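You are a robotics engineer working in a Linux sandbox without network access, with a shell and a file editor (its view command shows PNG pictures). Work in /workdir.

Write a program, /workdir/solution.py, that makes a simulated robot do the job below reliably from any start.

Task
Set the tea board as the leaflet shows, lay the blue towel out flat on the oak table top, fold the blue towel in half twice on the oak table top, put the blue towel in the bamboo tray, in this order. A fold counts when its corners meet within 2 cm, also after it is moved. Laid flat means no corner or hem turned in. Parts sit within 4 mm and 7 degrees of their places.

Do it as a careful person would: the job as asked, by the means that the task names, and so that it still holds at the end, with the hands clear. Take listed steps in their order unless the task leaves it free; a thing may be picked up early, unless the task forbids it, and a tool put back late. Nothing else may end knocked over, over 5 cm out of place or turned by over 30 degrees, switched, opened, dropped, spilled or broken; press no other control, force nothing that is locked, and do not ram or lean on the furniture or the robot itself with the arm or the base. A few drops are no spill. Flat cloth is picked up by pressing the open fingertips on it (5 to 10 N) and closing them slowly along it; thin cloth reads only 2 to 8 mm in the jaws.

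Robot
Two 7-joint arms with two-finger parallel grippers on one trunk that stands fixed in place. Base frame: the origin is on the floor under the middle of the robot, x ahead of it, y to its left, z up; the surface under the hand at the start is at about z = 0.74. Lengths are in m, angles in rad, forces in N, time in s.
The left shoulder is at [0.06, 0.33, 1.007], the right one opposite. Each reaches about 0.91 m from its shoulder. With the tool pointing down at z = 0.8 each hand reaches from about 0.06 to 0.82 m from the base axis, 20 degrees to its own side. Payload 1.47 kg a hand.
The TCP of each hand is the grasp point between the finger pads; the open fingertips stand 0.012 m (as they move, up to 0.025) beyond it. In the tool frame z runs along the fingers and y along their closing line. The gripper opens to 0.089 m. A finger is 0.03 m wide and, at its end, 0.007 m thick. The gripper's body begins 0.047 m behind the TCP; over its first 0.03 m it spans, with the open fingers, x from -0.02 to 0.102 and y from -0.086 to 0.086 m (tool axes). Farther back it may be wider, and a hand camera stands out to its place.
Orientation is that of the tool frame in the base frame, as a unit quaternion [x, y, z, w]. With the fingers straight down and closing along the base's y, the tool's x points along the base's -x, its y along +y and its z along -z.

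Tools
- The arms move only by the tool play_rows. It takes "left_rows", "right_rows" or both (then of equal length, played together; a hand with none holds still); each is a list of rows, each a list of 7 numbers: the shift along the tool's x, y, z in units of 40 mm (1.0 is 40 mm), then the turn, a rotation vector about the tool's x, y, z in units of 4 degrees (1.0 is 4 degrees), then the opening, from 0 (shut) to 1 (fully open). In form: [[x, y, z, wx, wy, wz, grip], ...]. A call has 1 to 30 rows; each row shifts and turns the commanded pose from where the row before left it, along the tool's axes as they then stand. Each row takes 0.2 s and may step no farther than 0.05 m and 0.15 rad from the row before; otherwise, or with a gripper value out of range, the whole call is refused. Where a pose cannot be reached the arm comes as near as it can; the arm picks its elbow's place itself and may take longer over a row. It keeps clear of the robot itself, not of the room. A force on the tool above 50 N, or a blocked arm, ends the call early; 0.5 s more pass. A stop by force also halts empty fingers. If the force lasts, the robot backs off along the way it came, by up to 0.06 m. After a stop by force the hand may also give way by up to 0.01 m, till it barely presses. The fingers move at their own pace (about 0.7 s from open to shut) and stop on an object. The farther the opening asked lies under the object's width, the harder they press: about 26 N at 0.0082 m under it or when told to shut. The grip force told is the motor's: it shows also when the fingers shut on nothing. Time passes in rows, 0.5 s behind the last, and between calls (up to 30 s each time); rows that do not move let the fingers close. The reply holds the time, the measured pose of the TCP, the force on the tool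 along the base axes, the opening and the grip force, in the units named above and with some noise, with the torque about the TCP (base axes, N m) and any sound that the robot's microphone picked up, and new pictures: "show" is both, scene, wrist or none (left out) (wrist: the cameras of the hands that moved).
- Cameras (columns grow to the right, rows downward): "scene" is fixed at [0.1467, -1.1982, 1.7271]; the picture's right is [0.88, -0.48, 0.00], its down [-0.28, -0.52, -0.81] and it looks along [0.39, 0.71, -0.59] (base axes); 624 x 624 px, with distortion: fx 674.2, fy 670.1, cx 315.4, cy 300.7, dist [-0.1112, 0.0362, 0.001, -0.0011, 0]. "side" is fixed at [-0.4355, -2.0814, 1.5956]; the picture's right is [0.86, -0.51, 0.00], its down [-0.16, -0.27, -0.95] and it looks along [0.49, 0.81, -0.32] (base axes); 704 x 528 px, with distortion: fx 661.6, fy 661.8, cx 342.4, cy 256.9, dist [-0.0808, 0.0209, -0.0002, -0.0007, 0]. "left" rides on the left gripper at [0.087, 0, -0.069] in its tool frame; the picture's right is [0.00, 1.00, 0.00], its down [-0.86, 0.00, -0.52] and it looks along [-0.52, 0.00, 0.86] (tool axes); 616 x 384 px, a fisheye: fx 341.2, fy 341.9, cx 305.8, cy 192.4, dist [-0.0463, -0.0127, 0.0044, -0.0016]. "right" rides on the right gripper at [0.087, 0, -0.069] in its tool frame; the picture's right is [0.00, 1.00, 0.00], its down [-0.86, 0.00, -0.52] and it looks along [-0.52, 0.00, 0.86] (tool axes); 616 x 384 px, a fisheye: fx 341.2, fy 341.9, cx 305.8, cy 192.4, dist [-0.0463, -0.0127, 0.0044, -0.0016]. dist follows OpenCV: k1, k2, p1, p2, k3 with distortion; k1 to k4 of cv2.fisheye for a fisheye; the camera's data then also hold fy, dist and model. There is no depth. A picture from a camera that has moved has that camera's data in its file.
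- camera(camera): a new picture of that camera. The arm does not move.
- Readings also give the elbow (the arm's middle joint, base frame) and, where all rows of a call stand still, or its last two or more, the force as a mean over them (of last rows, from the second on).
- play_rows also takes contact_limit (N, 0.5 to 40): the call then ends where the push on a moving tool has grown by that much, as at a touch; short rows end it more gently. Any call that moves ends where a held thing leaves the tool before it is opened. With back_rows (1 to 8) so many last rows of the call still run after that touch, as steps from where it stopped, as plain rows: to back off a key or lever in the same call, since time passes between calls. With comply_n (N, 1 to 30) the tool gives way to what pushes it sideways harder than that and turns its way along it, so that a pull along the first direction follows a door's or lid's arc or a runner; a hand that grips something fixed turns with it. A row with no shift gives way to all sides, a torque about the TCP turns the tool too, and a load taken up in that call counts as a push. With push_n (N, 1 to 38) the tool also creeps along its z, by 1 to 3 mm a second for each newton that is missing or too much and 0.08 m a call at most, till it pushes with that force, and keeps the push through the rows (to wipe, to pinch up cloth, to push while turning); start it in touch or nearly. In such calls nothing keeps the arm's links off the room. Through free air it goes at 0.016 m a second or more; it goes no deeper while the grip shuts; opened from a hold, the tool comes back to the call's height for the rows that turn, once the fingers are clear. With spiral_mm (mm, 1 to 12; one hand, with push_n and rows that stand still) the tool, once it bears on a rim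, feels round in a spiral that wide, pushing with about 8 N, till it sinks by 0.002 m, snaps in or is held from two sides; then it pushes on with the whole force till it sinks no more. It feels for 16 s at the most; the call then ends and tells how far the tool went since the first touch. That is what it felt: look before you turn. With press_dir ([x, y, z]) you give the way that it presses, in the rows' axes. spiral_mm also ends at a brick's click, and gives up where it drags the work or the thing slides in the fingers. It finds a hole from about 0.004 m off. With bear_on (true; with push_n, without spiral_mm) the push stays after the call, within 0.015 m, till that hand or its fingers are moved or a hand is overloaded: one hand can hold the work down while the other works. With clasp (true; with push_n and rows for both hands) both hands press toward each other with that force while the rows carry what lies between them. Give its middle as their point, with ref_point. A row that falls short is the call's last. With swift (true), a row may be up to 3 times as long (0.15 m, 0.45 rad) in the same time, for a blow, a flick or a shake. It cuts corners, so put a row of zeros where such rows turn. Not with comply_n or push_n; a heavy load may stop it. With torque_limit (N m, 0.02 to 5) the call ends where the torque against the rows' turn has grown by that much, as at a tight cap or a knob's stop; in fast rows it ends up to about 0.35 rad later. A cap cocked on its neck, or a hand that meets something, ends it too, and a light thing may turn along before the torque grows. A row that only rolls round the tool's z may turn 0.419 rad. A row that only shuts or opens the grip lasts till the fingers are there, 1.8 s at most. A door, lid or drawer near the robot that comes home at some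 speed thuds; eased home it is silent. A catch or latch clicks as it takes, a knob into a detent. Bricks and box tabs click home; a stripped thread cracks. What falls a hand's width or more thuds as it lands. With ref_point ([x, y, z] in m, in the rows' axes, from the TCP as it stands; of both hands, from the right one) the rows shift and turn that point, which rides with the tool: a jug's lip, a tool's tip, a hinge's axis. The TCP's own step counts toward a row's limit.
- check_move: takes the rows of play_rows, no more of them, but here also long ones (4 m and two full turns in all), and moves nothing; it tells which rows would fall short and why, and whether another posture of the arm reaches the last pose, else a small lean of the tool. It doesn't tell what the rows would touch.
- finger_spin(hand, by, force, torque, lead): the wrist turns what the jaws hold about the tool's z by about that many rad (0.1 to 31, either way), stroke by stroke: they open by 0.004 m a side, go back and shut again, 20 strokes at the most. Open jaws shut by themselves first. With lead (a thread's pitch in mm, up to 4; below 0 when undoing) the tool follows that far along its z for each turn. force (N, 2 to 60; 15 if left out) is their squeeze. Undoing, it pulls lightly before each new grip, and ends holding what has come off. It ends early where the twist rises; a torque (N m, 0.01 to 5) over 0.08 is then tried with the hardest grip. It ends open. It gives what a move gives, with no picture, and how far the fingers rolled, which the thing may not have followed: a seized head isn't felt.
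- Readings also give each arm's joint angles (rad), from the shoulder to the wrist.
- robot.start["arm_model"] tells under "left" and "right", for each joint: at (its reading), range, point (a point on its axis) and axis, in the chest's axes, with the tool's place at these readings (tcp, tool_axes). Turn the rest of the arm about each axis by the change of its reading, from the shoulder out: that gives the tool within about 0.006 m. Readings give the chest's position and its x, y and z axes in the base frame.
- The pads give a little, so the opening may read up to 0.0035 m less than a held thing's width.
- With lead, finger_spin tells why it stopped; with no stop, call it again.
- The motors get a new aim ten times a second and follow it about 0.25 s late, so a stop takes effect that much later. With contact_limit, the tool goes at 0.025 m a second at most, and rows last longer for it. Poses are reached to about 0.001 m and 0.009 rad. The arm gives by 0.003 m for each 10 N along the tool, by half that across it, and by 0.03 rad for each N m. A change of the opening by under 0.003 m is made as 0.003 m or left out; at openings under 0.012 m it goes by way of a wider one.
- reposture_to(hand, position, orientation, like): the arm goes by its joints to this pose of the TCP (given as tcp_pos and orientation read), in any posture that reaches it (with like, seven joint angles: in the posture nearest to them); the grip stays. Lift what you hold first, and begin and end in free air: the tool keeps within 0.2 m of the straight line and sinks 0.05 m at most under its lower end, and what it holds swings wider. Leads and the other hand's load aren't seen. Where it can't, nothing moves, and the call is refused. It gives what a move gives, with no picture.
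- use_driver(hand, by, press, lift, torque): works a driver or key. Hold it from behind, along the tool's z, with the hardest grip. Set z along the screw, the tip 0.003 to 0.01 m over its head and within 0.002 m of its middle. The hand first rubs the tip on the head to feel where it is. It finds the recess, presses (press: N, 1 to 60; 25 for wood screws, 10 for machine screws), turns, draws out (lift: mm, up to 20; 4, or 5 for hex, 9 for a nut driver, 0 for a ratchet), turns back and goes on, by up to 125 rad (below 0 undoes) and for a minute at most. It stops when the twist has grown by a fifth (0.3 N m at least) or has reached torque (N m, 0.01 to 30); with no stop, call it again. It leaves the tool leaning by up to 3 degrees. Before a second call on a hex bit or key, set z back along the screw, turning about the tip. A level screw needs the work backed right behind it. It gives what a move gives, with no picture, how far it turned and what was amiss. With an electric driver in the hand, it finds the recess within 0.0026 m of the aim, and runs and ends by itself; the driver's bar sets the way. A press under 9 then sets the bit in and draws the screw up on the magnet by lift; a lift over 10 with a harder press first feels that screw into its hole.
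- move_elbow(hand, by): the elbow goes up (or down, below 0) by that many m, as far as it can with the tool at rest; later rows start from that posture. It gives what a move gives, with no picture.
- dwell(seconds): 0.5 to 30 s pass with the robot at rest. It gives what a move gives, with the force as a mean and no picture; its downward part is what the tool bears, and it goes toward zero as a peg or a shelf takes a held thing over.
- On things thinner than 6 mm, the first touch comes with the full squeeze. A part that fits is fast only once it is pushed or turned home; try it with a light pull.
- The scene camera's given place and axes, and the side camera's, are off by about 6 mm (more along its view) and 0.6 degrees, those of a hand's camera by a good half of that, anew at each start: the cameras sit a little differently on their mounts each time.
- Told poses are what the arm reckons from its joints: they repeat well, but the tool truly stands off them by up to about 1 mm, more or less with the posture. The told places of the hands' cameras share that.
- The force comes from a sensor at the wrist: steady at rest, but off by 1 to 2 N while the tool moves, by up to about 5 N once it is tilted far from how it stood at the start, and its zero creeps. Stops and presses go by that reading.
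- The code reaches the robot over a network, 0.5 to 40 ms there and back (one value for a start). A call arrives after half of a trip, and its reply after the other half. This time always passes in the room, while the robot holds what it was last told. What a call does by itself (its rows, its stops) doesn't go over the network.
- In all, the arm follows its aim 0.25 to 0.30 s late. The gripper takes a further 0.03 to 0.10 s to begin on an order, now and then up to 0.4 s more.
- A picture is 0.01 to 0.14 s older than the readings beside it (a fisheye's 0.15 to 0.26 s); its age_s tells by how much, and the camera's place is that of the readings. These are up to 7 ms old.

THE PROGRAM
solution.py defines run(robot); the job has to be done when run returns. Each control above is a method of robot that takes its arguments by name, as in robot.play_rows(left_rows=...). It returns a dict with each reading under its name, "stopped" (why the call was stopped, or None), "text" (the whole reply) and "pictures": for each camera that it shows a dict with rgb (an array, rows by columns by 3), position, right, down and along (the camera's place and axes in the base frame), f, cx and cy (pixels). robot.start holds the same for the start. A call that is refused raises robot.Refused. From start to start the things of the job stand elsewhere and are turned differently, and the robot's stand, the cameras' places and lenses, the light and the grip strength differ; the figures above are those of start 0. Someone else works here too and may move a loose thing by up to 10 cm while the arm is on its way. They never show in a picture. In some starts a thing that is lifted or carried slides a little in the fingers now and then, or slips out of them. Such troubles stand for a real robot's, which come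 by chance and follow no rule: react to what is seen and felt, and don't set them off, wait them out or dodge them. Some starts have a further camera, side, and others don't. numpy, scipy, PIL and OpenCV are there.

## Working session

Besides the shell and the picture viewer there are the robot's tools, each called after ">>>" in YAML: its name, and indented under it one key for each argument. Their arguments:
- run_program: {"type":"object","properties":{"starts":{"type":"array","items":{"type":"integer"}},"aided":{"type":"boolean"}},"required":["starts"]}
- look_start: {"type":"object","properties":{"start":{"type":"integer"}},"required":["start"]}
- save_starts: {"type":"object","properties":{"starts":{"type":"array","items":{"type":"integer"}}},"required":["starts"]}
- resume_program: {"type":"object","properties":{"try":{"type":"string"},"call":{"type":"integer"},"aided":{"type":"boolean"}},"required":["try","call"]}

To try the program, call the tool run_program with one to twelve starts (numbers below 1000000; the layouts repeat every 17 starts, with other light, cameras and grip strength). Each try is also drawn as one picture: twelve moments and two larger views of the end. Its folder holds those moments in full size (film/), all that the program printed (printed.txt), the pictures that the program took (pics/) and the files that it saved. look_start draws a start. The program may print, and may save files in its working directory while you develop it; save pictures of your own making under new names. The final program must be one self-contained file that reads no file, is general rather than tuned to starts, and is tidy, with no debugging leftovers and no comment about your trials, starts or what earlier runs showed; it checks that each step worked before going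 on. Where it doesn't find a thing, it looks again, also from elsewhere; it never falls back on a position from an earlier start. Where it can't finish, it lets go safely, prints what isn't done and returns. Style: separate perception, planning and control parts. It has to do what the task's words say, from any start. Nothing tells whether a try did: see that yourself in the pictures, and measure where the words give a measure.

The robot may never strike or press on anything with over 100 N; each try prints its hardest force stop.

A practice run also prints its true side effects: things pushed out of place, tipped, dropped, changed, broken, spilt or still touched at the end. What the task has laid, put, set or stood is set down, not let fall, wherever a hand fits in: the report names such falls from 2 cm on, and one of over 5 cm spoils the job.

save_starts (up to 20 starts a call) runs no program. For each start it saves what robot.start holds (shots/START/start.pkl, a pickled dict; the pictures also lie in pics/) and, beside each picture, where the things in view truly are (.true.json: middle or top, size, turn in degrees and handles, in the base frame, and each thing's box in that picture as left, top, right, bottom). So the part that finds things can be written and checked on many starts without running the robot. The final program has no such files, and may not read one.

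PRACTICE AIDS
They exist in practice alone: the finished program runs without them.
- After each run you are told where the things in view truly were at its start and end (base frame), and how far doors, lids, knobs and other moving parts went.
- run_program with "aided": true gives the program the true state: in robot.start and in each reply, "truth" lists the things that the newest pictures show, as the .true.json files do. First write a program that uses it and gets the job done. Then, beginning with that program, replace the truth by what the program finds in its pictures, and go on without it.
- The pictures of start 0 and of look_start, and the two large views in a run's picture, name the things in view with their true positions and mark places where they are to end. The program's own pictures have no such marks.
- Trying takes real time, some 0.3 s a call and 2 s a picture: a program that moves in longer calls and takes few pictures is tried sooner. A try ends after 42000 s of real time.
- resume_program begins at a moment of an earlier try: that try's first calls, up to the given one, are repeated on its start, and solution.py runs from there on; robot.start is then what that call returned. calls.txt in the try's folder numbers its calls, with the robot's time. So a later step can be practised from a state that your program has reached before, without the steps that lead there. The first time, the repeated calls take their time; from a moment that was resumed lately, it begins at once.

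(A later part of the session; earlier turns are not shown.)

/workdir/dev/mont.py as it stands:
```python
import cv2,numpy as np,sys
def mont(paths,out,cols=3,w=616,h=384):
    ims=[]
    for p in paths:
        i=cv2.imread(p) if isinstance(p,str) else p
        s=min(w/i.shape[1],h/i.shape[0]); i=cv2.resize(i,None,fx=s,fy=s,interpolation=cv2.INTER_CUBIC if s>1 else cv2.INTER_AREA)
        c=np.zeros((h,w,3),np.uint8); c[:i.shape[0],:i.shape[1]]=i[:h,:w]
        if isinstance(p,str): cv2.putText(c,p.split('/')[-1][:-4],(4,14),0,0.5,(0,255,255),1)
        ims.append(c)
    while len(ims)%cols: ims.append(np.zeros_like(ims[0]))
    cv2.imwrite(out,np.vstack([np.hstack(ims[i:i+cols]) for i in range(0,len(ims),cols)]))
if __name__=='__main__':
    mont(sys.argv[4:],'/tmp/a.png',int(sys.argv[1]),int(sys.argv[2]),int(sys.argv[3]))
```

```bash
cd /workdir; cat parts/44_cloth_plan.py
```

```text
# ---------------------------------------------------------------- planning: handling the towel

TIP = finger_reach(0.0)
NEAREST = 0.22              # that a hand on the table should come to its shoulder


@dataclass
class Hold:
    """Where the open fingertips land: to either side of a point, along a way. With a tilt the
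    hand leans, so that the finger behind bears too when it lands beside the cloth."""
    point: np.ndarray
    way: float
    opening: float
    tilt: float = 0.0
    push: float = 7.0

    def pose(self, yaw, z):
        pose = Pose(at(self.point, z), yaw, self.tilt * heading(self.way))
        return pose.shifted(-finger_reach(self.opening) * pose.axes[:, 2])


def edge_hold(point, inward, depth):
    """One finger lands on the table beside the outline, the other at some depth within it."""
    return Hold(point + (depth - 0.012) / 2 * heading(inward), inward, depth + 0.012, 0.03)


@dataclass
class Lay:
    """A place for cloth of some length, and the way along which the hands drag it there.
    At the end they lean by lean, with the fingers pointing back along the cloth. At first they
    lean by slant, so that one end of the lower hem touches down before the other."""
    length: float
    held: float             # of the length, in and beyond the jaws
    lean: float
    onward: float = 0.0     # how far the hands go on along the table afterward
    slide: float = 0.075    # how far the lower hem is dragged
    middle: np.ndarray = field(default_factory=lambda: np.zeros(2))
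    way: float = 0.0
    slant: np.ndarray = field(default_factory=lambda: np.zeros(2))
    merit: float = 0.0

    LEANS = (0.0, 0.0, 0.0, 0.2, 0.7, 1.0)
    SLANTS = (1.0, 1.0, 1.0, 1.0, 0.5, 0.0)

    def track(self):
        """The way of the fingertips, or of the point between them, with heights over the table.
        It sinks slowly while the lower hem touches down, so that this trails and isn't tucked under."""
        free, last = self.length - self.held, self.length / 2 - self.held
        first = last - free - self.slide
        stops = ((first, free + 0.028), (first + 0.028, free), (first + 0.078, free - 0.012), (first + 0.133, free - 0.032),
                 (last - 0.025, 0.05), (last, 0.014))
        return np.array([at(self.middle + ahead * heading(self.way), height + 0.03 * share * norm(self.slant))
                         for (ahead, height), share in zip(stops, self.SLANTS)])

    def leans(self):
        return [slant * self.slant - share * self.lean * heading(self.way) for share, slant in zip(self.LEANS, self.SLANTS)]

    def across(self):
        """From the right hand to the left one."""
        side = left_of(heading(self.way))
        return side if side[1] > 0 else -side

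    def ends(self, hand, hands, z):
        """Where one of the hands has its fingertips at first, and at the very last."""
        aside = self.across() * math.copysign(SIDE / 2 - 0.03, SHOULDER[hand][1]) * (len(hands) == 2)
        return self.track()[[0, -1]] + at([aside, aside + self.onward * heading(self.way)], z)


@dataclass
class Grasp:
    """Holds for one hand or both, the yaws to take them at, and how far the hands turn afterward."""
    holds: dict
    yaws: dict
    turn: float
    merit: float


class Surroundings:
    """The bare table that the towel may lie on, the things that the hands must keep clear of,
    and the places that a hand has failed to get to."""

    def __init__(self, table, board, tray, clutter, z, barred):
        self.z, self.barred = z, barred
        rim, outs = tray.rim(41)
        self.clutter = np.vstack([clutter] + [at(rim + side * 0.003 * outs, z + TRAY_RIM) for side in (-1, 1)])
        self.inland = table.inland()
        on_board = np.all(abs(turned(MAP_GRID - board.middle[:2], -board.yaw)) < BOARD_SIZE / 2, -1)
        free = table.surface() & (self.inland > 0.005) & ~on_board & (tray.beyond(MAP_GRID) > 0.003)
        self.room = (ndimage.distance_transform_edt(free) - ndimage.distance_transform_edt(~free) - 0.5) * MAP_STEP

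    def room_at(self, points):
        """How far points are from anything but bare table."""
        return self.room[map_cells(points)]

    def inland_at(self, points):
        return self.inland[map_cells(points)]

    def is_barred(self, hand, point):
        return any(hand == other and norm(point - place) < 0.02 for other, place in self.barred)


def fingertips_at(hand, place, yaw, lean=(0.0, 0.0)):
    """The pose with the shut fingertips at a place, leaning outward if the arm needs that."""
    outward = unit(place[:2] - SHOULDER[hand][:2])
    for angle in np.arange(0.0, 1.2, 0.05):
        pose = Pose(place, yaw, np.asarray(lean) + outward * angle)
        pose = pose.shifted(-TIP * pose.axes[:, 2])
        if arm_stretch(hand, pose) < EASY_STRETCH + 0.03 * (place[2] < 0.8):
            break
    return pose


def hand_points(pose, opening):
    """Points all over a hand, as clutter for the other one."""
    shares = np.array(list(itertools.product((0, 0.5, 1), (0, 1), (0, 0.5, 1))))
    local = np.vstack([low + shares * (high - low) for low, high in hand_boxes(opening)])
    return pose.p + np.vstack([local, local * [1, -1, 1]]) @ pose.axes.T


def arms_apart(places):
    """How far the right arm stays to the right of the left hand, and the left arm to the left of the right one."""
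    gaps = []
    for hand, side in (("right", 1), ("left", -1)):
        arm, other = places[hand] - SHOULDER[hand][:2], places[OTHER[hand]] - SHOULDER[hand][:2]
        beyond = other @ unit(arm) > norm(arm)
        gaps.append(norm(other - arm) if beyond else side * other @ left_of(unit(arm)))
    return min(gaps)


def plan_lay(around, hands, lay, width, ways):
    """The lay at its best place and along the best of the ways; or None. With no width, the cloth
    hangs from a tip. It stays over the table all the while, in case it slips."""
    half, along = lay.length / 2, np.linspace(0, 1, 7)[:, None]
    edge = np.array([[half, 0], [half, width / 2], [-half, width / 2], [-half, 0]] if width else
                    [[half, 0], [half, 0.03], [-0.3 * half, 0.11], [-half, 0.02]])
    shape = np.vstack([a + along * (b - a) for a, b in zip(edge, edge[1:])])
    shape = np.vstack([shape, shape * [1, -1], shape * [1, 0]])
    slid = shape[shape[:, 0] < -0.9 * half] - [lay.slide, 0.0]
    middles = MAP_GRID[::2][around.room[::2] > 0.07]

    def merits(way):
        hung = middles[:, None] + turned(slid, way)
        room = np.hstack([around.room_at(middles[:, None] + turned(shape, way)), around.room_at(hung) + 0.03])
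        merit = (-10 * np.mean(np.maximum(0.05 - room, 0) ** 2, 1) / 0.05 - 4 * np.maximum(0.008 - room.min(1), 0)
                 - np.maximum(0.05 - around.inland_at(hung).min(1), 0) - 0.02 * abs(math.sin(way)) * (len(hands) == 2))
        for hand in SHOULDER:
            merit -= 0.5 * (np.linalg.norm(middles - SHOULDER[hand][:2], axis=1) - 0.62).clip(0)
        for hand in hands:
            ends = replace(lay, way=way).ends(hand, hands, 0.0)
            for place, limit, swing in zip(ends, (0.66 - 0.5 * (lay.length - SIDE), 0.67), (0.0, 0.2 * lay.lean)):
                reach = np.linalg.norm(middles + place[:2] + swing * heading(way) - SHOULDER[hand][:2], axis=1)
                merit -= np.maximum(reach - limit, NEAREST + swing - reach).clip(0) + 0.02 * reach / len(hands)
        return merit

    def hands_fit(placed):
        return all(max(hand_room(fingertips_at(hand, placed.ends(hand, hands, around.z)[1], placed.way + side, placed.leans()[-1]),
                                 0.04, around.clutter) for side in (-math.pi / 2, math.pi / 2)) > 0.009 for hand in hands)

    table = np.array([merits(way) for way in ways])
    ranked = zip(*np.unravel_index(np.argsort(-table, axis=None)[:3000:6], table.shape))
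    return next(filter(hands_fit, (replace(lay, middle=middles[j], way=ways[i], merit=table[i, j]) for i, j in ranked)), None)


def plan_grasp(holds, around, yaws_now, turn=0.0, lay=None):
    """The best yaws for holds, such that the hands still fit when they have turned by turn and
    stand at the end of the lay. The merit is the least room; None if there is none."""
    def options(hand):
        hold, found = holds[hand], []
        for yaw in wrap(hold.way + math.pi / 2, math.pi) + math.pi * np.arange(-3, 4):
            first = last = hold.pose(yaw, around.z)
            if lay:
                last = fingertips_at(hand, lay.ends(hand, holds, around.z)[1], yaw + turn, lay.leans()[-1])
            if wrist_allows(hand, first) and wrist_allows(hand, last) and not around.is_barred(hand, hold.point):
                room = min(3 * hand_room(first, hold.opening, around.clutter) - 0.009,
                           3 * hand_room(last, 0.04, around.clutter) - 0.009,
                           FULL_STRETCH - arm_stretch(hand, first), norm(hold.point - SHOULDER[hand][:2]) - NEAREST + 0.02)
                found.append((first, last, room))
        return found

    best = None
    for choice in itertools.product(*map(options, holds)):
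        room = min(0.03, *(room for _, _, room in choice))
        if len(choice) == 2:
            opening = max(hold.opening for hold in holds.values())
            room = min(room, *(hand_room(choice[0][k], opening, hand_points(choice[1][k], opening)) - 0.012 for k in (0, 1)))
        yaws = {hand: first.yaw for hand, (first, _, _) in zip(holds, choice)}
        merit = room - 0.0005 * sum(abs(yaws[hand] - yaws_now[hand]) for hand in holds)
        if room > 0 and (best is None or merit > best.merit):
            best = Grasp(holds, yaws, turn, merit)
    return best


# ---------------------------------------------------------------- planning: spreading the towel

def spread_lay(length):
    return Lay(length, 0.028, 0.0, onward=0.024)


def hold_at(cloth, index, depth):
    return edge_hold(cloth.outline[index], angle_of(cloth.inward[index]), depth)


def corner_holds(cloth, corner, side, depth):
    """Holds on one side of a corner (0 is the counterclockwise one), each with its worth."""
    inward = angle_of(corner.sides[side]) + (math.pi / 2, -math.pi / 2)[side]
    for inset, worth in ((0.022, 1.0), (0.036, 0.7), (0.052, 0.4)):
        distances = np.linalg.norm(cloth.outline - corner.point - (inset + 0.4 * corner.missing) * corner.sides[side], axis=1)
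        index = np.argmin(distances)
        if inset < 0.03 or (distances[index] < 0.005 and cloth.inward[index] @ heading(inward) > 0.92):
            yield edge_hold(cloth.outline[index], inward, depth), worth


def hold_pairs(cloth, depth):
    """Pairs of holds as (worth, hold, hold, whether both are at corners). Hung from the two ends
    of a hem the towel comes flat; from a corner and another place it shows that corner's neighbour."""
    def is_direct(first, last):
        way = cloth.stretch(first, last)
        return len(way) * cloth.PACE < 1.15 * norm(cloth.outline[way[0]] - cloth.outline[way[-1]]) + 0.02

    straight = np.exp(-(ndimage.maximum_filter1d(abs(cloth.bends(7)), 11, mode="wrap") / 0.7) ** 2)
    for a, b in itertools.permutations(cloth.corners, 2):
        apart, direct = norm(a.point - b.point), is_direct(a.index, b.index)
        if 0.14 < apart < SIDE + 0.02:
            worth = a.chance * b.chance * (1.0 if direct else 0.55) * min(1.0, 0.2 + 3 * apart)
            for (first, x), (second, y) in itertools.product(corner_holds(cloth, a, 0, depth), corner_holds(cloth, b, 1, depth)):
                yield worth * x * y, first, second, direct and apart > SIDE - 0.04
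    for corner, side in itertools.product(cloth.corners, (0, 1)):
        for index in range(0, len(cloth.outline), 6):
            ends = (corner.index, index) if side == 0 else (index, corner.index)
            way, apart = cloth.stretch(*ends), norm(cloth.outline[index] - corner.point)
            if 0.14 < apart < SIDE and len(way) < 0.55 * len(cloth.outline):
                on_hem = cloth.hem[way].mean() * cloth.hem[index] * is_direct(*ends)
                worth = (corner.chance * straight[index] * (0.08 + 0.14 * cloth.level[index] + 1.5 * apart * on_hem)
                         * min(1.0, 0.3 / (len(way) * cloth.PACE)))
                for first, x in corner_holds(cloth, corner, side, depth):
                    yield worth * x, first, hold_at(cloth, index, depth), False


def plan_two_hand_spread(cloth, around, yaws_now, depth):
    """A grasp and a lay that drags the cloth after the hands without turning it over; or None."""
    lays, best, best_worth = {}, None, 0.015
    for worth, a, b, whole_hem in sorted(hold_pairs(cloth, depth), key=lambda pair: -pair[0])[:150]:
        for right, left in ((a, b), (b, a)):
            across = left.point - right.point
            if worth <= best_worth or unit(across)[1] < -0.35 or arms_apart({"left": left.point, "right": right.point}) < 0.115:
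                continue
            way = 0.0 if (cloth.middle - right.point) @ left_of(across) > 0 else math.pi
            if (way, whole_hem) not in lays:
                lays[way, whole_hem] = plan_lay(around, list(SHOULDER), spread_lay(SIDE if whole_hem else SIDE + 0.04), SIDE,
                                                way + np.radians(np.arange(-20, 21, 5)))
            lay = lays[way, whole_hem]
            if lay is None:
                continue
            turn = wrap(angle_of(lay.across()) - angle_of(across))
            grasp = plan_grasp({"right": right, "left": left}, around, yaws_now, turn, lay)
            merit = grasp and worth * (0.85 + 5 * grasp.merit) * (1 - 0.1 * abs(turn)) * math.exp(2 * lay.merit)
            if grasp and merit > best_worth:
                best, best_worth = (grasp, lay), merit
    return best


def plan_turn(hand, hold, facing, lay, around, yaws_now):
    """A grasp for one hand, which then turns what faces one way into the way of the lay; or None."""
    turn = wrap(lay.way - facing)
    grasps = [plan_grasp({hand: hold}, around, yaws_now, choice, lay) for choice in (turn, turn - math.copysign(2 * math.pi, turn))]
    return max(filter(None, grasps), key=lambda grasp: grasp.merit - 0.003 * abs(grasp.turn), default=None)


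def best_plan(plans):
    return max((plan for plan in plans if plan[0]), default=None,
               key=lambda plan: plan[0].merit + plan[1].merit - 0.004 * abs(plan[0].turn))


def plan_tip_lay(around, hand):
    return plan_lay(around, [hand], spread_lay(1.3 * SIDE), 0.0, np.radians(np.arange(0, 360, 15)))


def plan_hanging(holds, around, yaws_now, middle):
    """A grasp for one hand at the worthiest hold that it can take, and a lay; or None."""
    lays = {hand: plan_tip_lay(around, hand) for hand in SHOULDER}
    for _, hold in sorted(holds, key=lambda entry: -entry[0]):
        plan = best_plan((plan_turn(hand, hold, angle_of(hold.point - middle), lay, around, yaws_now), lay)
                         for hand, lay in lays.items() if lay)
        if plan:
            return plan
    return None


def plan_one_hand_spread(cloth, around, yaws_now, depth):
    """Like plan_two_hand_spread, for one hand: hung from one tip, all of the cloth comes loose."""
    holds = [(worth * (0.2 + corner.chance + max(0.0, corner.sides[0] @ corner.sides[1])), hold)
             for corner in cloth.corners for side in (0, 1) for hold, worth in corner_holds(cloth, corner, side, depth)]
    holds += [(0.1 * cloth.level[index], hold_at(cloth, index, depth)) for index in range(0, len(cloth.outline), 12)]
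    return plan_hanging(holds, around, yaws_now, cloth.middle)


def plan_unfold(open_side, cloth, around, yaws_now, opening):
    """The same for a towel that lies in layers, which are thought to be loose toward open_side.
    A small pinch on top of them takes only the uppermost."""
    holds = [(unit(corner.point - cloth.middle) @ heading(open_side),
              Hold(corner.point + 0.042 * unit(corner.sides.sum(0)), angle_of(side), opening))
             for corner in cloth.corners for side in corner.sides]
    holds += [(-1.0, Hold(cloth.middle + 0.01 * way, angle_of(way), opening)) for way in spokes(6)]
    return plan_hanging(holds, around, yaws_now, cloth.middle)


def corner_strokes(frame, leeway):
    """Strokes out along the diagonal at the corners that look short."""
    inwards = [unit(frame.corners.mean(0) - corner) for corner in frame.corners]
    return [Hold(corner + 0.048 * inward, angle_of(inward), 0.08)
            for corner, inward, gap in zip(frame.corners, inwards, frame.gaps) if gap > leeway]


def plan_stroke(stroke, around, yaws_now):
    grasps = [plan_grasp({hand: stroke}, around, yaws_now) for hand in SHOULDER]
    return max(filter(None, grasps), default=None,
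               key=lambda grasp: grasp.merit - 0.05 * norm(stroke.point - SHOULDER[next(iter(grasp.holds))][:2]))


# ---------------------------------------------------------------- planning: folding and stowing
# The towel is folded by pinching up its middle line: the halves hang side by side and are laid down together.

FOLD_LEAN = 0.6
SECOND = {"opening": 0.036, "push": 20}


def plan_first_fold(cloth, around, yaws_now):
    """A grasp on both ends of a middle line of the flat towel, and a lay; or None."""
    lay = plan_lay(around, list(SHOULDER), Lay(SIDE / 2, 0.028, FOLD_LEAN), SIDE, np.radians(np.arange(-20, 21, 5)))
    plans = []
    for edge in (0, 1) if lay else ():
        lines = [cloth.frame.between(edge, share) for share in (0.085, 0.915)]
        right, left = sorted((Hold(cloth.halfway(a, b), angle_of(b - a), 0.044) for a, b in lines),
                             key=lambda hold: hold.point[1])
        if arms_apart({"left": left.point, "right": right.point}) > 0.13:
            turn = wrap(angle_of(lay.across()) - angle_of(left.point - right.point))
            plans.append((plan_grasp({"right": right, "left": left}, around, yaws_now, turn, lay), lay))
    return best_plan(plans)


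@dataclass
class Wall:
    """A side of the tray: the middle of its outer foot, and the way from there into the tray.
    The folded towel's spine is rested on it, so that a finger gets under all four layers."""
    foot: np.ndarray
    way: float

    SHORT = 0.06            # how far before the wall the fold is laid flat
    PINCHED, SCOOPED = 0.015, 0.021         # how much of the spine is in the jaws
    SCOOP_LEAN, SCOOP_OPENING = 0.7, 0.06

    def places(self, *stops):
        """Places by how far they are past the wall and over the table."""
        return np.array([at(self.foot + past * heading(self.way), height) for past, height in stops])

    def lean(self, angle):
        return -angle * heading(self.way)

    def lay(self, slide):
        middle = self.foot - (self.SHORT + SIDE / 4) * heading(self.way)
        return Lay(SIDE / 2, self.PINCHED, FOLD_LEAN, slide=slide, middle=middle, way=self.way)

    def way_onto(self):
        """The fingertips' way from the end of the lay onto the rim."""
        return self.places((-0.025, TRAY_RIM + 0.016), (0.008, TRAY_RIM + 0.016), (0.014, TRAY_RIM + 0.009))

    def way_in(self):
        """The fingertips' way from the rim to where the towel lies in the middle of the tray."""
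        end = TRAY_HALF + 0.005 + SIDE / 4 - self.SCOOPED
        return self.places((0.02, 0.05), (end - 0.025, 0.05), (end, TRAY_FLOOR + 0.016))

    def scoop_pose(self, tip, yaw, opening):
        """The leaning hand with the inner edge of its lower fingertip at a place."""
        pose = Pose(tip, yaw, self.lean(self.SCOOP_LEAN))
        across = at(-heading(self.way) * math.cos(self.SCOOP_LEAN), math.sin(self.SCOOP_LEAN))
        return pose.shifted(opening / 2 * across - finger_reach(opening) * pose.axes[:, 2])

    def way_under(self):
        """The lower fingertip's way down into the tray, under the spine and up with it."""
        return self.places((0.065, 0.07), (0.052, 0.022), (0.05, 0.013), (0.022, 0.013), (0.012, 0.02), (0.005, 0.029))


def tray_walls(tray):
    return [Wall(tray.middle - (TRAY_HALF + 0.0025) * heading(way), way) for way in tray.yaw + np.arange(4) * math.pi / 2]


def lay_before(wall, hand, around):
    """The lay that ends before a wall, with as long a slide as there is room for. Its merit
    is zero if the longest one fits, and the arm reaches all the way."""
    def rated(slide):
        lay = wall.lay(slide)
        lying, dragged = (lay.middle + turned(plane_grid((-back, -SIDE / 4), (SIDE / 4, SIDE / 4 + 0.001), SIDE / 12), wall.way)
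                          for back in (SIDE / 4 + 0.03, slide + 0.06))
        room = min(around.room_at(lying).min() - 0.008, around.room_at(dragged).min() + 0.01, around.inland_at(lay.track()[0]) - 0.03)
        reaches = [norm(place[:2] + swing * heading(wall.way) - SHOULDER[hand][:2])
                   for place, swing in ((lay.track()[0], 0.0), (wall.foot, 0.16), (wall.way_in()[-1], 0.13))]
        return replace(lay, merit=4 * min(room, 0.0) + min(0.0, 0.68 - max(reaches)) + min(0.0, min(reaches) - 0.27)
                       + 0.3 * (slide - 0.16))

    return max(map(rated, (0.16, 0.13, 0.1, 0.075)), key=lambda lay: lay.merit)


def plan_second_fold(cloth, spine, around, yaws_now, tray):
    """A grasp for one hand on the middle of the once folded towel, a lay and the wall that it leads
    to; or None. The first fold faces the way spine, and its end is to touch down before the corners.
    The pinch is narrow and firm, so that both layers rise together."""
    a, b = cloth.frame.between((cloth.frame.facing(spine) + 3) % 4, 0.5)
    hold = Hold(cloth.halfway(a, b), angle_of(b - a), SECOND["opening"], push=SECOND["push"])
    plans = []
    for wall, hand in itertools.product(tray_walls(tray), SHOULDER):
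        lay = lay_before(wall, hand, around)
        for side in (0.0, math.pi) if lay.merit > -0.18 else ():
            grasp = plan_turn(hand, hold, hold.way + side, lay, around, yaws_now)
            if grasp:
                plans.append((grasp, replace(lay, slant=0.2 * heading(hold.way + math.pi / 2 + grasp.turn)), wall))
    return best_plan(plans)
```

```bash
cd /workdir; cat parts/26_cloth_sight.py; cat dev/wrap.py; cat dev/exp22.py
```

```text
# ---------------------------------------------------------------- perception: the towel

SIDE = 0.295
CHECK = SIDE / 6            # from one stripe to the next


@dataclass
class Corner:
    """Where two straight stretches of the outline meet; sides are their ways from there."""
    index: int
    point: np.ndarray
    sides: np.ndarray
    missing: float          # how far the cloth stays short of the point
    chance: float           # that it is one of the towel's own four


@dataclass
class Frame:
    """The four straight edges of a spread or folded towel. Corners go counterclockwise; gaps tell
    how far the cloth stays short of each, and ragged how far the outline strays from the edges."""
    corners: np.ndarray
    gaps: np.ndarray
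    ragged: float

    @property
    def sides(self):
        return np.linalg.norm(np.roll(self.corners, -1, 0) - self.corners, axis=1)

    def facing(self, way):
        """The edge that faces a way best; an edge has the number of its first corner."""
        edges = np.roll(self.corners, -1, 0) - self.corners
        return int(np.argmax(edges @ left_of(heading(way)) / self.sides))

    def between(self, edge, share):
        """The ends of a line from an edge to the opposite one, at a share of that edge's length."""
        a, b, c, d = np.roll(self.corners, -edge, 0)
        return a + share * (b - a), d + share * (c - d)


class Cloth:
    """The towel as one picture shows it, mapped onto the plane of the table."""

    STEP = 0.0015
    PACE = 0.002            # between the points of the outline

    def __init__(self, view, z, near):
        self.low = np.asarray(near[:2]) - 0.36
        self.grid = plane_grid(self.low, self.low + 0.72, self.STEP)
        self.tones, self.seen = view.sample(at(self.grid, z + 0.002))
        blue = ndimage.binary_opening(self.seen & (self.tones[..., 2] < -0.6), np.ones((2, 2)))
        pale = self.seen & (self.tones[..., 2] < -0.25) & (ndimage.distance_transform_edt(~blue) * self.STEP < 0.012)
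        self.mask = ndimage.binary_fill_holes(biggest_patch(ndimage.binary_opening(pale, np.ones((3, 3)))))
        self.area = self.mask.sum() * self.STEP ** 2
        self.found = self.area > 0.003
        self.whole = self.found and bool(self.seen[ndimage.binary_dilation(self.mask, np.ones((5, 5)))].all())
        self.middle = self.grid[self.mask].mean(0) if self.found else np.asarray(near[:2])
        if self.found:
            self.red = self.tones[..., 0] + self.tones[..., 1]
            inside = ndimage.distance_transform_edt(self.mask) * self.STEP > 0.0095
            self.slopes = [ndimage.gaussian_filter(self.red, 1.0, order=order) * inside for order in ((1, 0), (0, 1))]
            self.outline = self._outline()
            self.along = self._chords(-7, 7)
            self.inward = turned(self.along, math.pi / 2)
            self.hem, self.level = self._look_inward()
            self.corners = self._corners()
            self.frame = self._frame()

    def at(self, image, points):
        cells = (np.asarray(points) - self.low) / self.STEP
        return ndimage.map_coordinates(image, np.moveaxis(cells, -1, 0), order=1, mode="nearest")

    def stretch(self, first, last):
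        """The indices of the outline from first to last, counterclockwise."""
        return np.arange(first, first + (last - first) % len(self.outline) + 1) % len(self.outline)

    def bends(self, reach):
        """How far the outline turns to the left at each point, judged over reach points to either side."""
        before, after = self._chords(-reach, 0), self._chords(0, reach)
        return wrap(np.arctan2(after[:, 1], after[:, 0]) - np.arctan2(before[:, 1], before[:, 0]))

    def _chords(self, first, last):
        chords = np.roll(self.outline, -last, 0) - np.roll(self.outline, -first, 0)
        return chords / np.maximum(np.linalg.norm(chords, axis=1, keepdims=True), 1e-9)

    def _outline(self):
        """Evenly spaced points round the cloth, counterclockwise."""
        line = max(cv2.findContours(self.mask.astype(np.uint8), cv2.RETR_EXTERNAL, cv2.CHAIN_APPROX_NONE)[0], key=len)
        line = ndimage.gaussian_filter1d(self.low + line[:, 0, ::-1] * self.STEP, 1.0, axis=0, mode="wrap")
        line = np.vstack([line, line[:1]])
        run = np.append(0, np.cumsum(np.linalg.norm(np.diff(line, axis=0), axis=1)))
        marks = np.arange(0, run[-1], self.PACE)
        return np.stack([np.interp(marks, run, line[:, k]) for k in (0, 1)], -1)

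    def _look_inward(self):
        """How much each point of the outline looks like a hem, and how level the cloth lies there.

        The stripes meet a hem squarely and keep a check's width from it; at a fold they don't.
        Level cloth is of a deeper blue than sloping cloth.
        """
        points = self.outline[:, None] + np.linspace(0.011, 0.034, 9)[:, None] * self.inward[:, None]
        across = sum(self.at(slope, points) * self.inward[:, k:k + 1] for k, slope in enumerate(self.slopes))
        crossings = ndimage.uniform_filter1d((across ** 2).mean(1), 21, mode="wrap")
        depth = ndimage.minimum_filter(ndimage.uniform_filter(self.tones[..., 1] + self.tones[..., 2], 3), 5)
        deepest = np.percentile(depth[self.mask], 10)
        level = np.clip(1 - (self.at(depth, points) - deepest) / 0.35, 0, 1).mean(1)
        return 1 / (1 + (crossings / 0.002) ** 2), ndimage.uniform_filter1d(level, 15, mode="wrap")

    def _corners(self):
        bends, count, corners = self.bends(16), len(self.outline), []
        for i in np.flatnonzero((bends == ndimage.maximum_filter1d(bends, 25, mode="wrap")) & (bends > 0.95)):
            arms = [self.outline[(i + sign * np.arange(6, 23)) % count] for sign in (1, -1)]
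            sides = np.array([unit(arm[-5:].mean(0) - arm[:5].mean(0)) for arm in arms])
            angle = math.atan2(sides[1] @ left_of(sides[0]), sides[0] @ sides[1])
            if 0.4 < angle < 2.2:
                first, second = arms[0].mean(0), arms[1].mean(0)
                point = first + sides[0] * np.linalg.solve(sides.T, second - first)[0]
                missing = np.linalg.norm(self.outline - point, axis=1).min()
                corners.append(Corner(int(i), point, sides, missing, self._chance(point, sides, angle, missing)))
        return corners

    def _chance(self, point, sides, angle, missing):
        """The towel's own corners are square and sharp, stick far out, and are plain blue up to
        the first stripe."""
        patch = point + plane_grid((0, 0), (0.057, 0.057), 0.002) @ sides
        red = self.at(self.red, patch)
        stripe = max(line[21:28].max() - line[6:17].max() for line in (red[:, 5:17].mean(1), red[5:17].mean(0)))
        pattern = np.hypot(*(self.at(slope, patch[5:16, 5:16]) for slope in self.slopes)).mean()
        out = norm(point - self.middle) / np.linalg.norm(self.outline - self.middle, axis=1).max()
        odds = (2.3 * stripe - 1.3 * math.log(pattern + 0.005) - 190 * missing - 2.1 * abs(angle - math.pi / 2)
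                + 3.9 * out - 6.8)
        return 1 / (1 + math.exp(-odds))

    def _frame(self):
        """None, unless the cloth is roughly a rectangle."""
        box = cv2.boxPoints(cv2.minAreaRect((self.outline * 1000).astype(np.float32))).astype(float) / 1000
        box = box if (box[2] - box[1]) @ left_of(box[1] - box[0]) > 0 else box[::-1]
        if self.area < 0.8 * norm(box[1] - box[0]) * norm(box[2] - box[1]):
            return None
        normals, offsets = [], []
        for a, b in zip(box, np.roll(box, -1, 0)):
            inward = left_of(unit(b - a))
            on_edge = (abs((self.outline - (a + b) / 2) @ unit(b - a)) < 0.38 * norm(b - a)) & (self.inward @ inward > 0.6)
            if on_edge.sum() < 10:
                return None
            line = cv2.fitLine(self.outline[on_edge].astype(np.float32), cv2.DIST_L1, 0, 1e-4, 1e-3).ravel().astype(float)
            normals.append(left_of(line[:2]) * np.sign(left_of(line[:2]) @ inward))
            offsets.append(normals[-1] @ line[2:])
        corners = np.array([np.linalg.solve([normals[i - 1], normals[i]], [offsets[i - 1], offsets[i]]) for i in range(4)])
        gaps = np.linalg.norm(self.outline[:, None] - corners, axis=-1).min(0)
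        return Frame(corners, gaps, float(abs((self.outline @ np.transpose(normals) - offsets).min(1)).max()))

    def halfway(self, first, last):
        """The middle of the cloth itself between points on opposite hems. It lies at the edge
        of the middle stripe, on the side of the hem that has a stripe of its own."""
        way, middle = unit(last - first), (first + last) / 2
        band = np.linspace(-0.018, 0.018, 19)[:, None] * left_of(way)
        shifts = np.arange(-0.02, 0.0201, 0.0005)
        teeth = shifts[:, None] + CHECK * np.arange(-1, 2)
        stripes = np.median(self.at(self.red, middle + teeth[..., None, None] * way + band), -1).sum(1)
        stripe = shifts[np.argmax(ndimage.gaussian_filter1d(stripes, 5.0, mode="nearest"))]
        blueness = self.tones[..., 0] - self.tones[..., 2]
        rim = np.arange(0.0, 0.0101, 0.001)[:, None, None] * way
        pale = [np.median(self.at(blueness, end + inward * rim + band), -1).max() for end, inward in ((first, 1), (last, -1))]
        return middle + (stripe + 0.003 * np.sign(pale[1] - pale[0])) * way

    def is_open(self):
        """Whether it lies in one layer, but for creases and curled corners."""
        return bool(self.whole and self.frame and self.area > 0.925 * SIDE ** 2 and self.frame.sides.min() > SIDE - 0.026
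                    and self.frame.ragged < 0.017)

    def is_flat(self, leeway=0.0075):
        return (self.is_open() and self.area > 0.97 * SIDE ** 2 and self.frame.sides.min() > SIDE - 1.5 * leeway
                and max(self.frame.ragged, self.frame.gaps.max()) < leeway)

    def misfit(self, length, width):
        """How far it is from a rectangle of that size. A layer that is out of line adds to the size."""
        if not (self.whole and self.frame):
            return math.inf
        sides = self.frame.sides
        return max(self.frame.ragged / 2, min(abs(sides - np.roll([length, width] * 2, shift)).max() for shift in (0, 1)))

    def moved(self, view, place, radius, z):
        """How far the outline round a place lies from where a closer view shows it."""
        near = np.linalg.norm(self.outline - place, axis=1) < radius
        offsets = np.arange(-0.02, 0.0201, 0.001)
        tones, seen = view.sample(at(self.outline[near, None] + offsets[:, None] * self.inward[near, None], z + 0.002))
        wrong = np.sum(((tones[..., 2] < -0.25) != (offsets > 0)) & seen, 1)[seen.mean(1) > 0.7] * 0.001
        return float(np.percentile(wrong, 65)) if len(wrong) else 0.0

import os, time, json, pickle, glob as _glob, traceback, builtins
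T0 = time.time()
START = int(os.getcwd().split('start')[-1].split('_')[0]) if 'start' in os.getcwd() else -1
np.set_printoptions(suppress=True, precision=4, linewidth=200)
def print(*a):
    with open('log.txt', 'a') as f: builtins.print(*a, file=f)
class Spy:
    def __init__(s, robot):
        s.r = robot; s.start = robot.start; s.Refused = robot.Refused; s.n = 0; s.last = robot.start; s.truth = robot.start.get('truth'); s.station = None; s.cloth = False
    def __getattr__(s, name):
        def call(**kw):
            s.n += 1
            try: r = getattr(s.r, name)(**kw)
            except s.Refused as e:
                print('REFUSED', s.n, name, e); raise
            if r.get('truth'): s.truth = r['truth']
            who = [f.name for f in traceback.extract_stack()[:-1] if f.name not in ('call', 'play', 'move', 'go', '<module>', 'run', '<listcomp>')][-3:]
            if name == 'camera' and kw['camera'] in ('scene', 'side'):
                pass
            elif name == 'camera':
                f = sorted(_glob.glob('pics/*.png'))[-1]
                h = kw['camera']
                json.dump({'opening': s.last.get(h + '_opening'), 'tcp': s.last.get(h + '_tcp_pos'), 'quat': s.last.get(h + '_orientation'), 'truth': r.get('truth'), 'who': who, 'call': s.n,
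                           'mount': list(s.station.mounts[h]) if s.station and h in s.station.mounts else None, 'z': s.station.z if s.station else 0.74}, open(f[:-4] + '.meta', 'w'))
                with open('trace.txt', 'a') as o: o.write('%d camera %s %s\n' % (s.n, f, '/'.join(who)))
            elif 'time' in r:
                s.last = r
                line = '%d t=%.1f real=%.0f %s %s' % (s.n, r['time'], time.time() - T0, '/'.join(who), (r['stopped'] or '')[:110])
                for h in ('left', 'right'):
                    if h + '_rows' in kw or kw.get('hand') == h:
                        line += ' | %s %s F%s op%.4f M%s ff%.0f q %s' % (h[0], r[h + '_tcp_pos'], r[h + '_force'], r[h + '_opening'], r[h + '_moment'], r[h + '_finger_force'], ' '.join('%.1f' % q for q in r[h + '_joint angles']))
                extra = [l for l in r['text'].split('\n') if not l.startswith(('left_', 'right_', 'chest', 'time', 'left joints', 'right joints', 'stopped'))]
                if extra and name != 'move_elbow': line += ' !! ' + ' '.join(extra)[:200]
                t = s.towel()
                if t and s.cloth: line += '\n        towel %s open %.2f top %.3f' % (t['own_corners'], t['lies_open'], t['top_z'])
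                with open('trace.txt', 'a') as o: o.write(line + '\n')
            return r
        return call
    def towel(s):
        for t in s.truth or []:
            if 'towel' in t['name']: return t
def tea_errors(truth):
    get = lambda n: [t for t in truth if t['name'] == n]
    if not get('tea board'): return 'no board'
    b = get('tea board')[0]; B = Board(at(b['centre'][:2], 0.74), math.radians(b['yaw'])); out = []
    for n in ('clay teapot', 'tea infuser', 'teapot lid'):
        for t in get(n): out.append('%s %.1f z%.3f t%s' % (n[-3:], 1000 * norm(np.array(t['centre'][:2]) - B.point(POT_SEAT)[:2]), t['foot_top_z'][0], t['tilt']) + (' yaw%d' % np.degrees(wrap(math.radians(t['yaw'] - b['yaw']))) if 'clay' in n else ''))
    for t in get('tea cup'): out.append('cup %.1f z%.3f t%s' % (1000 * min(norm(np.array(t['centre'][:2]) - B.point(s)[:2]) for s in CUP_SEATS), t['foot_top_z'][0], t['tilt']))
    return ' | '.join(out)
def save_state(towel, spy):
    st, tea = towel.station, towel.tea
    os.makedirs('state', exist_ok=True)
    pickle.dump({'mounts': st.mounts, 'top': st.table.top, 'seen': st.table.seen, 'oak': st.table.oak, 'other': st.table.other, 'spine': towel.spine, 'yaw': dict(st.arms.yaw), 'grip': dict(st.arms.grip), 'board': (tea.board.middle, tea.board.yaw),
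                 'placed': [(t.kind.name, t.foot, t.spout) for t in tea.placed], 'tray': towel.tray and (towel.tray.middle, towel.tray.yaw), 'place': towel.place,
                 'last': {k: v for k, v in spy.last.items() if k not in ('pictures', 'truth')}}, open('state/%d.pkl' % spy.n, 'wb'))
def load_state(path, spy):
    d = pickle.load(open(path, 'rb')); spy.start = spy.last = {**d['last'], **{k: v for k, v in spy.start.items() if k != 'stopped'}}
    st = Station(spy); spy.station = st; tea = TeaSet(st)
    st.mounts = d['mounts']; st.table.top, st.table.seen = d['top'], d['seen']; st.arms.yaw, st.arms.grip = d['yaw'], d['grip']
    tea.board = Board(*d['board']); tea.placed = [Thing({k.name: k for k in (POT, INFUSER, LID, CUP)}[n], f, 1.0, s) for n, f, s in d['placed']]
    towel = Towel(st, tea); towel.tray = d['tray'] and Tray(*d['tray']); towel.place = d['place']
    st.table.oak, st.table.other = d.get('oak', d['top'] * 1.0), d.get('other', (d['seen'] & ~d['top']) * 1.0); towel.spine = d.get('spine', 0.0)
    return st, tea, towel
def towel_text(spy):
    t = spy.towel()
    if not t: return 'no truth'
    C = np.array(t['own_corners']); d = lambda i, j: 1000 * norm(C[i] - C[j])
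    return 'open %.2f top %.3f  d01 %.0f d12 %.0f d23 %.0f d30 %.0f d02 %.0f d13 %.0f %s' % (t['lies_open'], t['top_z'], d(0, 1), d(1, 2), d(2, 3), d(3, 0), d(0, 2), d(1, 3), C.round(3).tolist())
def snap(st, hand, tag):
    st.view(hand); print('   SNAP', tag, sorted(_glob.glob('pics/*.png'))[-1], st.arms.opening(hand), towel_text(st.robot))
def watch(towel, spy):
    look, take, H = towel.look, towel.take, towel.hands
    def looked(*a):
        look(*a); c = towel.cloth; save_state(towel, spy); F = c.frame
        print('LOOK call %d t %.0f real %.0f area %.2f whole %d open %d flat %d %s |' % (spy.n, spy.last['time'], time.time() - T0, c.area / SIDE ** 2, c.whole, c.is_open(), c.is_flat(),
              'sides %s gaps %s rag %.0f' % (np.round(F.sides * 1000).astype(int), np.round(F.gaps * 1000).astype(int), F.ragged * 1000) if F else ''), towel_text(spy))
    def taken(grasp):
        text = {h: (k.point.round(3).tolist(), round(math.degrees(k.way)), round(float(grasp.yaws[h]), 2)) for h, k in grasp.holds.items()}
        ok = take(grasp)
        print('  TAKE', ok, 'turn %.2f merit %.3f' % (grasp.turn, grasp.merit), text)
        return ok
    def logged(obj, name, text):
        f = getattr(obj, name)
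        def g(*a, **kw):
            r = f(*a, **kw); print('   ', name, r, text(*a)); return r
        setattr(obj, name, g)
    towel.look, towel.take = looked, taken
    ops = lambda *a: '%s call %d' % ({h: towel.arms.opening(h) for h in H.hands}, spy.n)
    logged(H, 'smooth', lambda g: '%s %s' % ({h: (k.point.round(3).tolist(), round(math.degrees(k.way))) for h, k in g.holds.items()}, towel_text(spy)))
    logged(H, 'hang', lambda lay, *a: 'lay %s way %d merit %.3f slide %.3f %s' % (lay.middle.round(3), math.degrees(lay.way), lay.merit, lay.slide, towel_text(spy)))
    logged(H, 'lay_down', lambda *a: towel_text(spy))
    logged(H, 'draw', lambda *a: towel_text(spy))
    for name in ('pinch', 'scoop'): logged(H, name, ops)
    logged(towel, 'still_there', lambda *a: '')
def worst(spy, pairs=False):
    t = spy.towel()
    if not t: return -1
    C = np.array(t['own_corners']); D = 1000 * np.linalg.norm(C[:, None] - C, axis=-1)
    return round(min(max(D[0, 1], D[2, 3]), max(D[1, 2], D[0, 3])) if pairs else D.max(), 1)
def close_up(towel, point, tag, distance=0.14, tilt=-0.35, out=None):
    """dev: the right (or left) camera looks at a point from the side that out names"""
    st = towel.station; best = None
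    for hand in SHOULDER:
        for turn in (0, 0.4, -0.4, 0.8, -0.8):
            for k in (-1, 0, 1):
                yaw = wrap(out + math.pi + turn) + 2 * math.pi * k
                pose = looking_at(at(point, towel.z + 0.005), distance, yaw, tilt)
                if allowed_yaw(hand, pose.p, yaw) == yaw and 0.3 < arm_stretch(hand, pose) < 0.62 and hand_room(pose, MAX_OPENING, towel.around.clutter) > 0.008:
                    cost = abs(turn) + 0.3 * (hand == 'left') + 0.02 * abs(yaw - st.arms.pose(hand).yaw)
                    if best is None or cost < best[0]: best = (cost, hand, pose)
    if best is None: return print('   no close-up', tag)
    _, hand, pose = best
    st.travel({hand: pose, OTHER[hand]: st.home(OTHER[hand], 0.22)}, {hand: MAX_OPENING}, rest=2, ceiling=0.15); snap(st, hand, tag)
BUDGET = 4300
def run(robot):
    spy = Spy(robot); st = Station(spy); spy.station = st
    tea = TeaSet(st); mock = 'mock' in os.getcwd()
    try:
        if mock: MOCK_TEA(tea)
        else: tea.run()
        print('RESULT', tea_errors(spy.truth), 'real', time.time() - T0)
        spy.cloth = True
        towel = Towel(st, tea); watch(towel, spy); H = towel.hands
        k = START // 17; S = {'n': 0}
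        SECOND['push'], SECOND['opening'] = [(20, 0.036), (14, 0.034), (24, 0.042)][k % 3]
        print('VARIANT', SECOND['push'], SECOND['opening'])
        look, lay_anew = towel.look, towel.lay_anew
        def limited(*a):
            if time.time() - T0 > BUDGET + 900 * (towel.stage in ('1', '2', '3')): raise Unfinished('time')
            return look(*a)
        towel.look = limited
        def anew(*a):
            S['n'] += 1; print('LAY', S['n'], 'v'); towel.stage = 's' if towel.cloth.area > 0.55 * SIDE ** 2 else ''
            r = lay_anew(*a); towel.stage = ''
            return r
        towel.lay_anew = anew
        def seen(tag):
            print('    ' + tag, towel_text(spy))
        H.seen = seen
        def after(name, tag):
            f = getattr(H, name)
            def g(*a, **kw):
                r = f(*a, **kw)
                if towel.stage in ('1', '2'): [snap(st, h, towel.stage + tag) for h in H.hands]
                return r
            setattr(H, name, g)
        towel.stage = ''
        after('pinch', 'pinched'); after('hang', 'hung'); after('lay_down', 'laid')
        def step(name, stage, tag, size):
            f = getattr(towel, name)
            def g():
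                if stage == '1': print('SPREAD call', spy.n, towel_text(spy))
                towel.stage = stage; ok = f(); towel.stage = ''
                print(tag, ok, worst(spy, stage == '1'), 'call', spy.n, 'misfit %.1f' % (1000 * towel.cloth.misfit(size, SIDE / 2)), towel_text(spy))
                t = spy.towel()
                if stage != '1' and t and not mock and towel.cloth.area < 0.4 * SIDE ** 2:
                    C = np.median(np.array(t['own_corners'])[:, :2], 0); out = angle_of(C - towel.cloth.middle)
                    close_up(towel, C, stage + 'corner', 0.13, -0.45, out)
                    st.look_from('right', looking_at(at(towel.cloth.middle, st.z), 0.26, angle_of(towel.cloth.middle - SHOULDER['right'][:2]) - math.pi, 0.7)); print('   SNAP', stage + 'near', sorted(_glob.glob('pics/*.png'))[-1])
                return ok
            setattr(towel, name, g)
        step('fold_once', '1', 'FOLD1', SIDE); step('fold_again', '2', 'FOLD2', SIDE / 2); step('stow', '3', 'STOWED', SIDE / 2)
        while True:
            towel.run(); print('DONE real', time.time() - T0)
            if mock or time.time() - T0 > BUDGET - 1500: break
            towel.loosen()
    except Exception as e:
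        print(traceback.format_exc() if not isinstance(e, Unfinished) else ''); print('FAILED', repr(e))
    print('real', time.time() - T0)
```

```bash
cd /workdir; cat dev/sum.py dev/tr.py dev/lib.py; python3 dev/sum.py 032 1327 1422 1475
```

```text
"""compact history of the towel stage: sum.py RUN [starts]"""
import sys, glob, re
runs = sorted(glob.glob('/workdir/runs/%s_start*' % sys.argv[1]), key=lambda r: int(r.split('start')[1]))
for r in runs:
    if sys.argv[2:] and r.split('start')[1] not in sys.argv[2:]: continue
    out = []
    for l in open(r + '/log.txt'):
        if l.startswith('LOOK'):
            w = l.split(); g = re.search(r'gaps \[(.*?)\] rag (\d+)', l)
            out.append('[%s a%s%s%s]' % (w[2], w[8][1:] if w[8][0] == '0' else w[8], ' O' if ' open 1 flat 0' in l else ' F' if 'flat 1' in l else '', ' g%d r%s' % (max(map(int, g.group(1).split())), g.group(2)) if g and float(w[8]) > .85 else ''))
        elif l.startswith('  TAKE'): out.append(('2' if l.count("': (") == 2 else '1') + ('' if 'TAKE True' in l else 'x'))
        elif l.startswith('    still_there False'): out.append('moved')
        elif l.startswith('    smooth'): out.append('s')
        elif l.startswith('    hang False'): out.append('HANGFAIL')
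        elif l.startswith('    lay_down False'): out.append('LAYFAIL')
        elif l.startswith(('FOLD', 'STOW')): out.append('\n   <%s>' % ' '.join(l.split()[:3]))
    print('==', r.split('start')[1], ' '.join(out))
import sys, re, numpy as np
run, a, b = sys.argv[1], int(sys.argv[2]), int(sys.argv[3])
L = open(f'/workdir/runs/{run}/trace.txt').read().split('\n'); last = None
for l, nx in zip(L, L[1:]):
    if not l[:1].isdigit() or not a <= int(l.split()[0]) <= b or ' camera ' in l or 'travel' in l: continue
    w = l.split(); s = '%s %-9s' % (w[0], w[3].split('/')[-1])
    for h, p, F, op in re.findall(r'\| (\w) (\[.*?\]) F(\[.*?\]) op([\d.]+)', l):
        s += ' %s(%d %d %d) F%.0f op%.1f' % (h, *(np.array(eval(p)) * 1000 - [0, 0, 740]), eval(F)[2], float(op) * 1000)
    if nx.startswith('   '):
        C = np.array(eval(nx[nx.index('[['):nx.index(']]') + 2])) * 1000 - [0, 0, 740]
        t = ' '.join('(%d %d %d)' % tuple(np.round(c)) for c in C) + ' top%d' % round(float(nx.split()[-1]) * 1000 - 740)
        if t == last and 'stopped' not in l and '!!' not in l and 'jaws' not in l: continue
        s += ' | ' + t; last = t
    if 'stopped' in l: s += ' STOP ' + l[l.index('stopped'):][8:60]
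    if '!!' in l: s += ' ' + l[l.index('!!'):][:140]
    print(s)
import glob, json, pickle, sys
for f in sorted(glob.glob('/workdir/parts/*.py')): exec(compile(open(f).read(), f, 'exec'))
def pic_of(path):
    d = json.load(open(path + '.json')); d['rgb'] = cv2.imread(path + '.png')[..., ::-1].copy(); return d
def truth_of(s):
    out = {}
    for f in glob.glob(f'/workdir/shots/{s}/pics/*.true.json'):
        for t in json.load(open(f))['things']:
            l = out.setdefault(t['name'], [])
            if not any(o.get('centre') == t.get('centre') for o in l): l.append(t)
    return out
sys.path.insert(0, '/workdir/dev')
from mont import mont
NAMES = {'clay teapot': POT, 'tea infuser': INFUSER, 'teapot lid': LID, 'tea cup': CUP}
def load(path, mount=None):
    if path.endswith('.png'): path = path[:-4]
    m = json.load(open(path + '.meta'))
    pic = pic_of(path)
    if m.get('tcp'): pose = Pose.from_axes(m['tcp'], Rotation.from_quat(m['quat']).as_matrix(), 0)
    else:
        R = Rotation.from_matrix(np.array([pic[k] for k in ('right', 'down', 'along')]).T @ CAMERA_AXES).as_matrix()
        pose = Pose.from_axes(np.array(pic['position']) - R @ CAMERA_IN_TOOL, R, 0)
    v = View(pic, pose, m['opening'], np.array(m['mount'] if mount is None else mount)); v.meta = m; v.path = path
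    return v
def metas(run):
    for f in sorted(glob.glob(f'/workdir/runs/{run}/pics/*.meta')):
        yield f[:-5], json.load(open(f))
def crop(v, point, radius, marks=(), size=300, text=''):
    px = v.project(point); r = radius / norm(v.place - point) * 345; k = size / 2 / r
    x0, y0 = px[0] - r, px[1] - r
    im = cv2.warpAffine(v.rgb[..., ::-1].astype(np.uint8), np.array([[k, 0, -x0 * k], [0, k, -y0 * k]]), (size, size), flags=cv2.INTER_CUBIC)
    for pts, c in marks:
        for p in v.project(np.atleast_2d(pts)): cv2.circle(im, (int((p[0] - x0) * k + .5), int((p[1] - y0) * k + .5)), 1, c, -1)
    cv2.putText(im, text, (3, 13), 0, 0.42, (0, 255, 255), 1)
    return im
def true_things(m, name):
    return [t for t in m['truth'] if t['name'] == name]
def true_foot(t): return np.array(t['centre'][:2] + [t['foot_top_z'][0]])
def world_of(run, call):
    d = pickle.load(open(f'/workdir/runs/{run}/state/{call}.pkl', 'rb'))
    tm = TableMap(); tm.top, tm.seen, tm.oak, tm.other = d['top'], d['seen'], d['oak'], d['other']
    board = Board(*d['board']); K = {k.name: k for k in (POT, INFUSER, LID, CUP)}
    things = [Thing(K[n], f, 1.0, s) for n, f, s in d['placed']]; tray = Tray(*d['tray'])
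    clutter = np.vstack([body_points(t) for t in things] + [board_points(board), tm.backdrop(.74)])
    f = [f for f, m in metas(run) if m['call'] == call][0]
    return Surroundings(tm, board, tray, clutter, .74, []), tray, board, Cloth(load(f), .74, d['place']), d
== 1327 [116 a.26] 2 [136 a.87 g14 r10] 2 [154 a.97 O g4 r7] 2 [172 a1.00 F g4 r4] 2 [191 a.52] 
   <FOLD1 True 5.4> 1 [206 a.27] 
   <FOLD2 True 16.0> [241 a.26] 
   <STOWED True 11.7> 1 [264 a.50] [266 a.50] 2 [284 a.77] 2 HANGFAIL [297 a.74] 2 [317 a.99 O g11 r8] s [324 a1.00 F g5 r6] 2 [343 a.51] 
   <FOLD1 True 39.2> 1 [358 a.30] 
   <FOLD2 False 57.9> 1
== 1422 [124 a.25] moved [129 a.25] 2x 1 [147 a.52] 2 [166 a.92 g20 r15] 2 [185 a.99 O g7 r9] 2 [203 a.99 F g6 r5] 2 [222 a.50] 
   <FOLD1 True 18.1> 1 [241 a.31] 
   <FOLD2 False 75.5> 1 [281 a.24] [292 a.23] 2x 1 [310 a.25] 2
== 1475 [116 a.30] 2 [134 a.80] 2 [154 a.97 O g4 r3] 2 [172 a1.00 F g7 r7] 2 [191 a.52] 
   <FOLD1 True 5.1> 1 [206 a.28] 
   <FOLD2 False 36.1> moved [233 a.28] 1x moved [237 a.28] 1x 1 [252 a.22] moved [257 a.20] 2x 1 [273 a.46] 2 [293 a.76] 2
```

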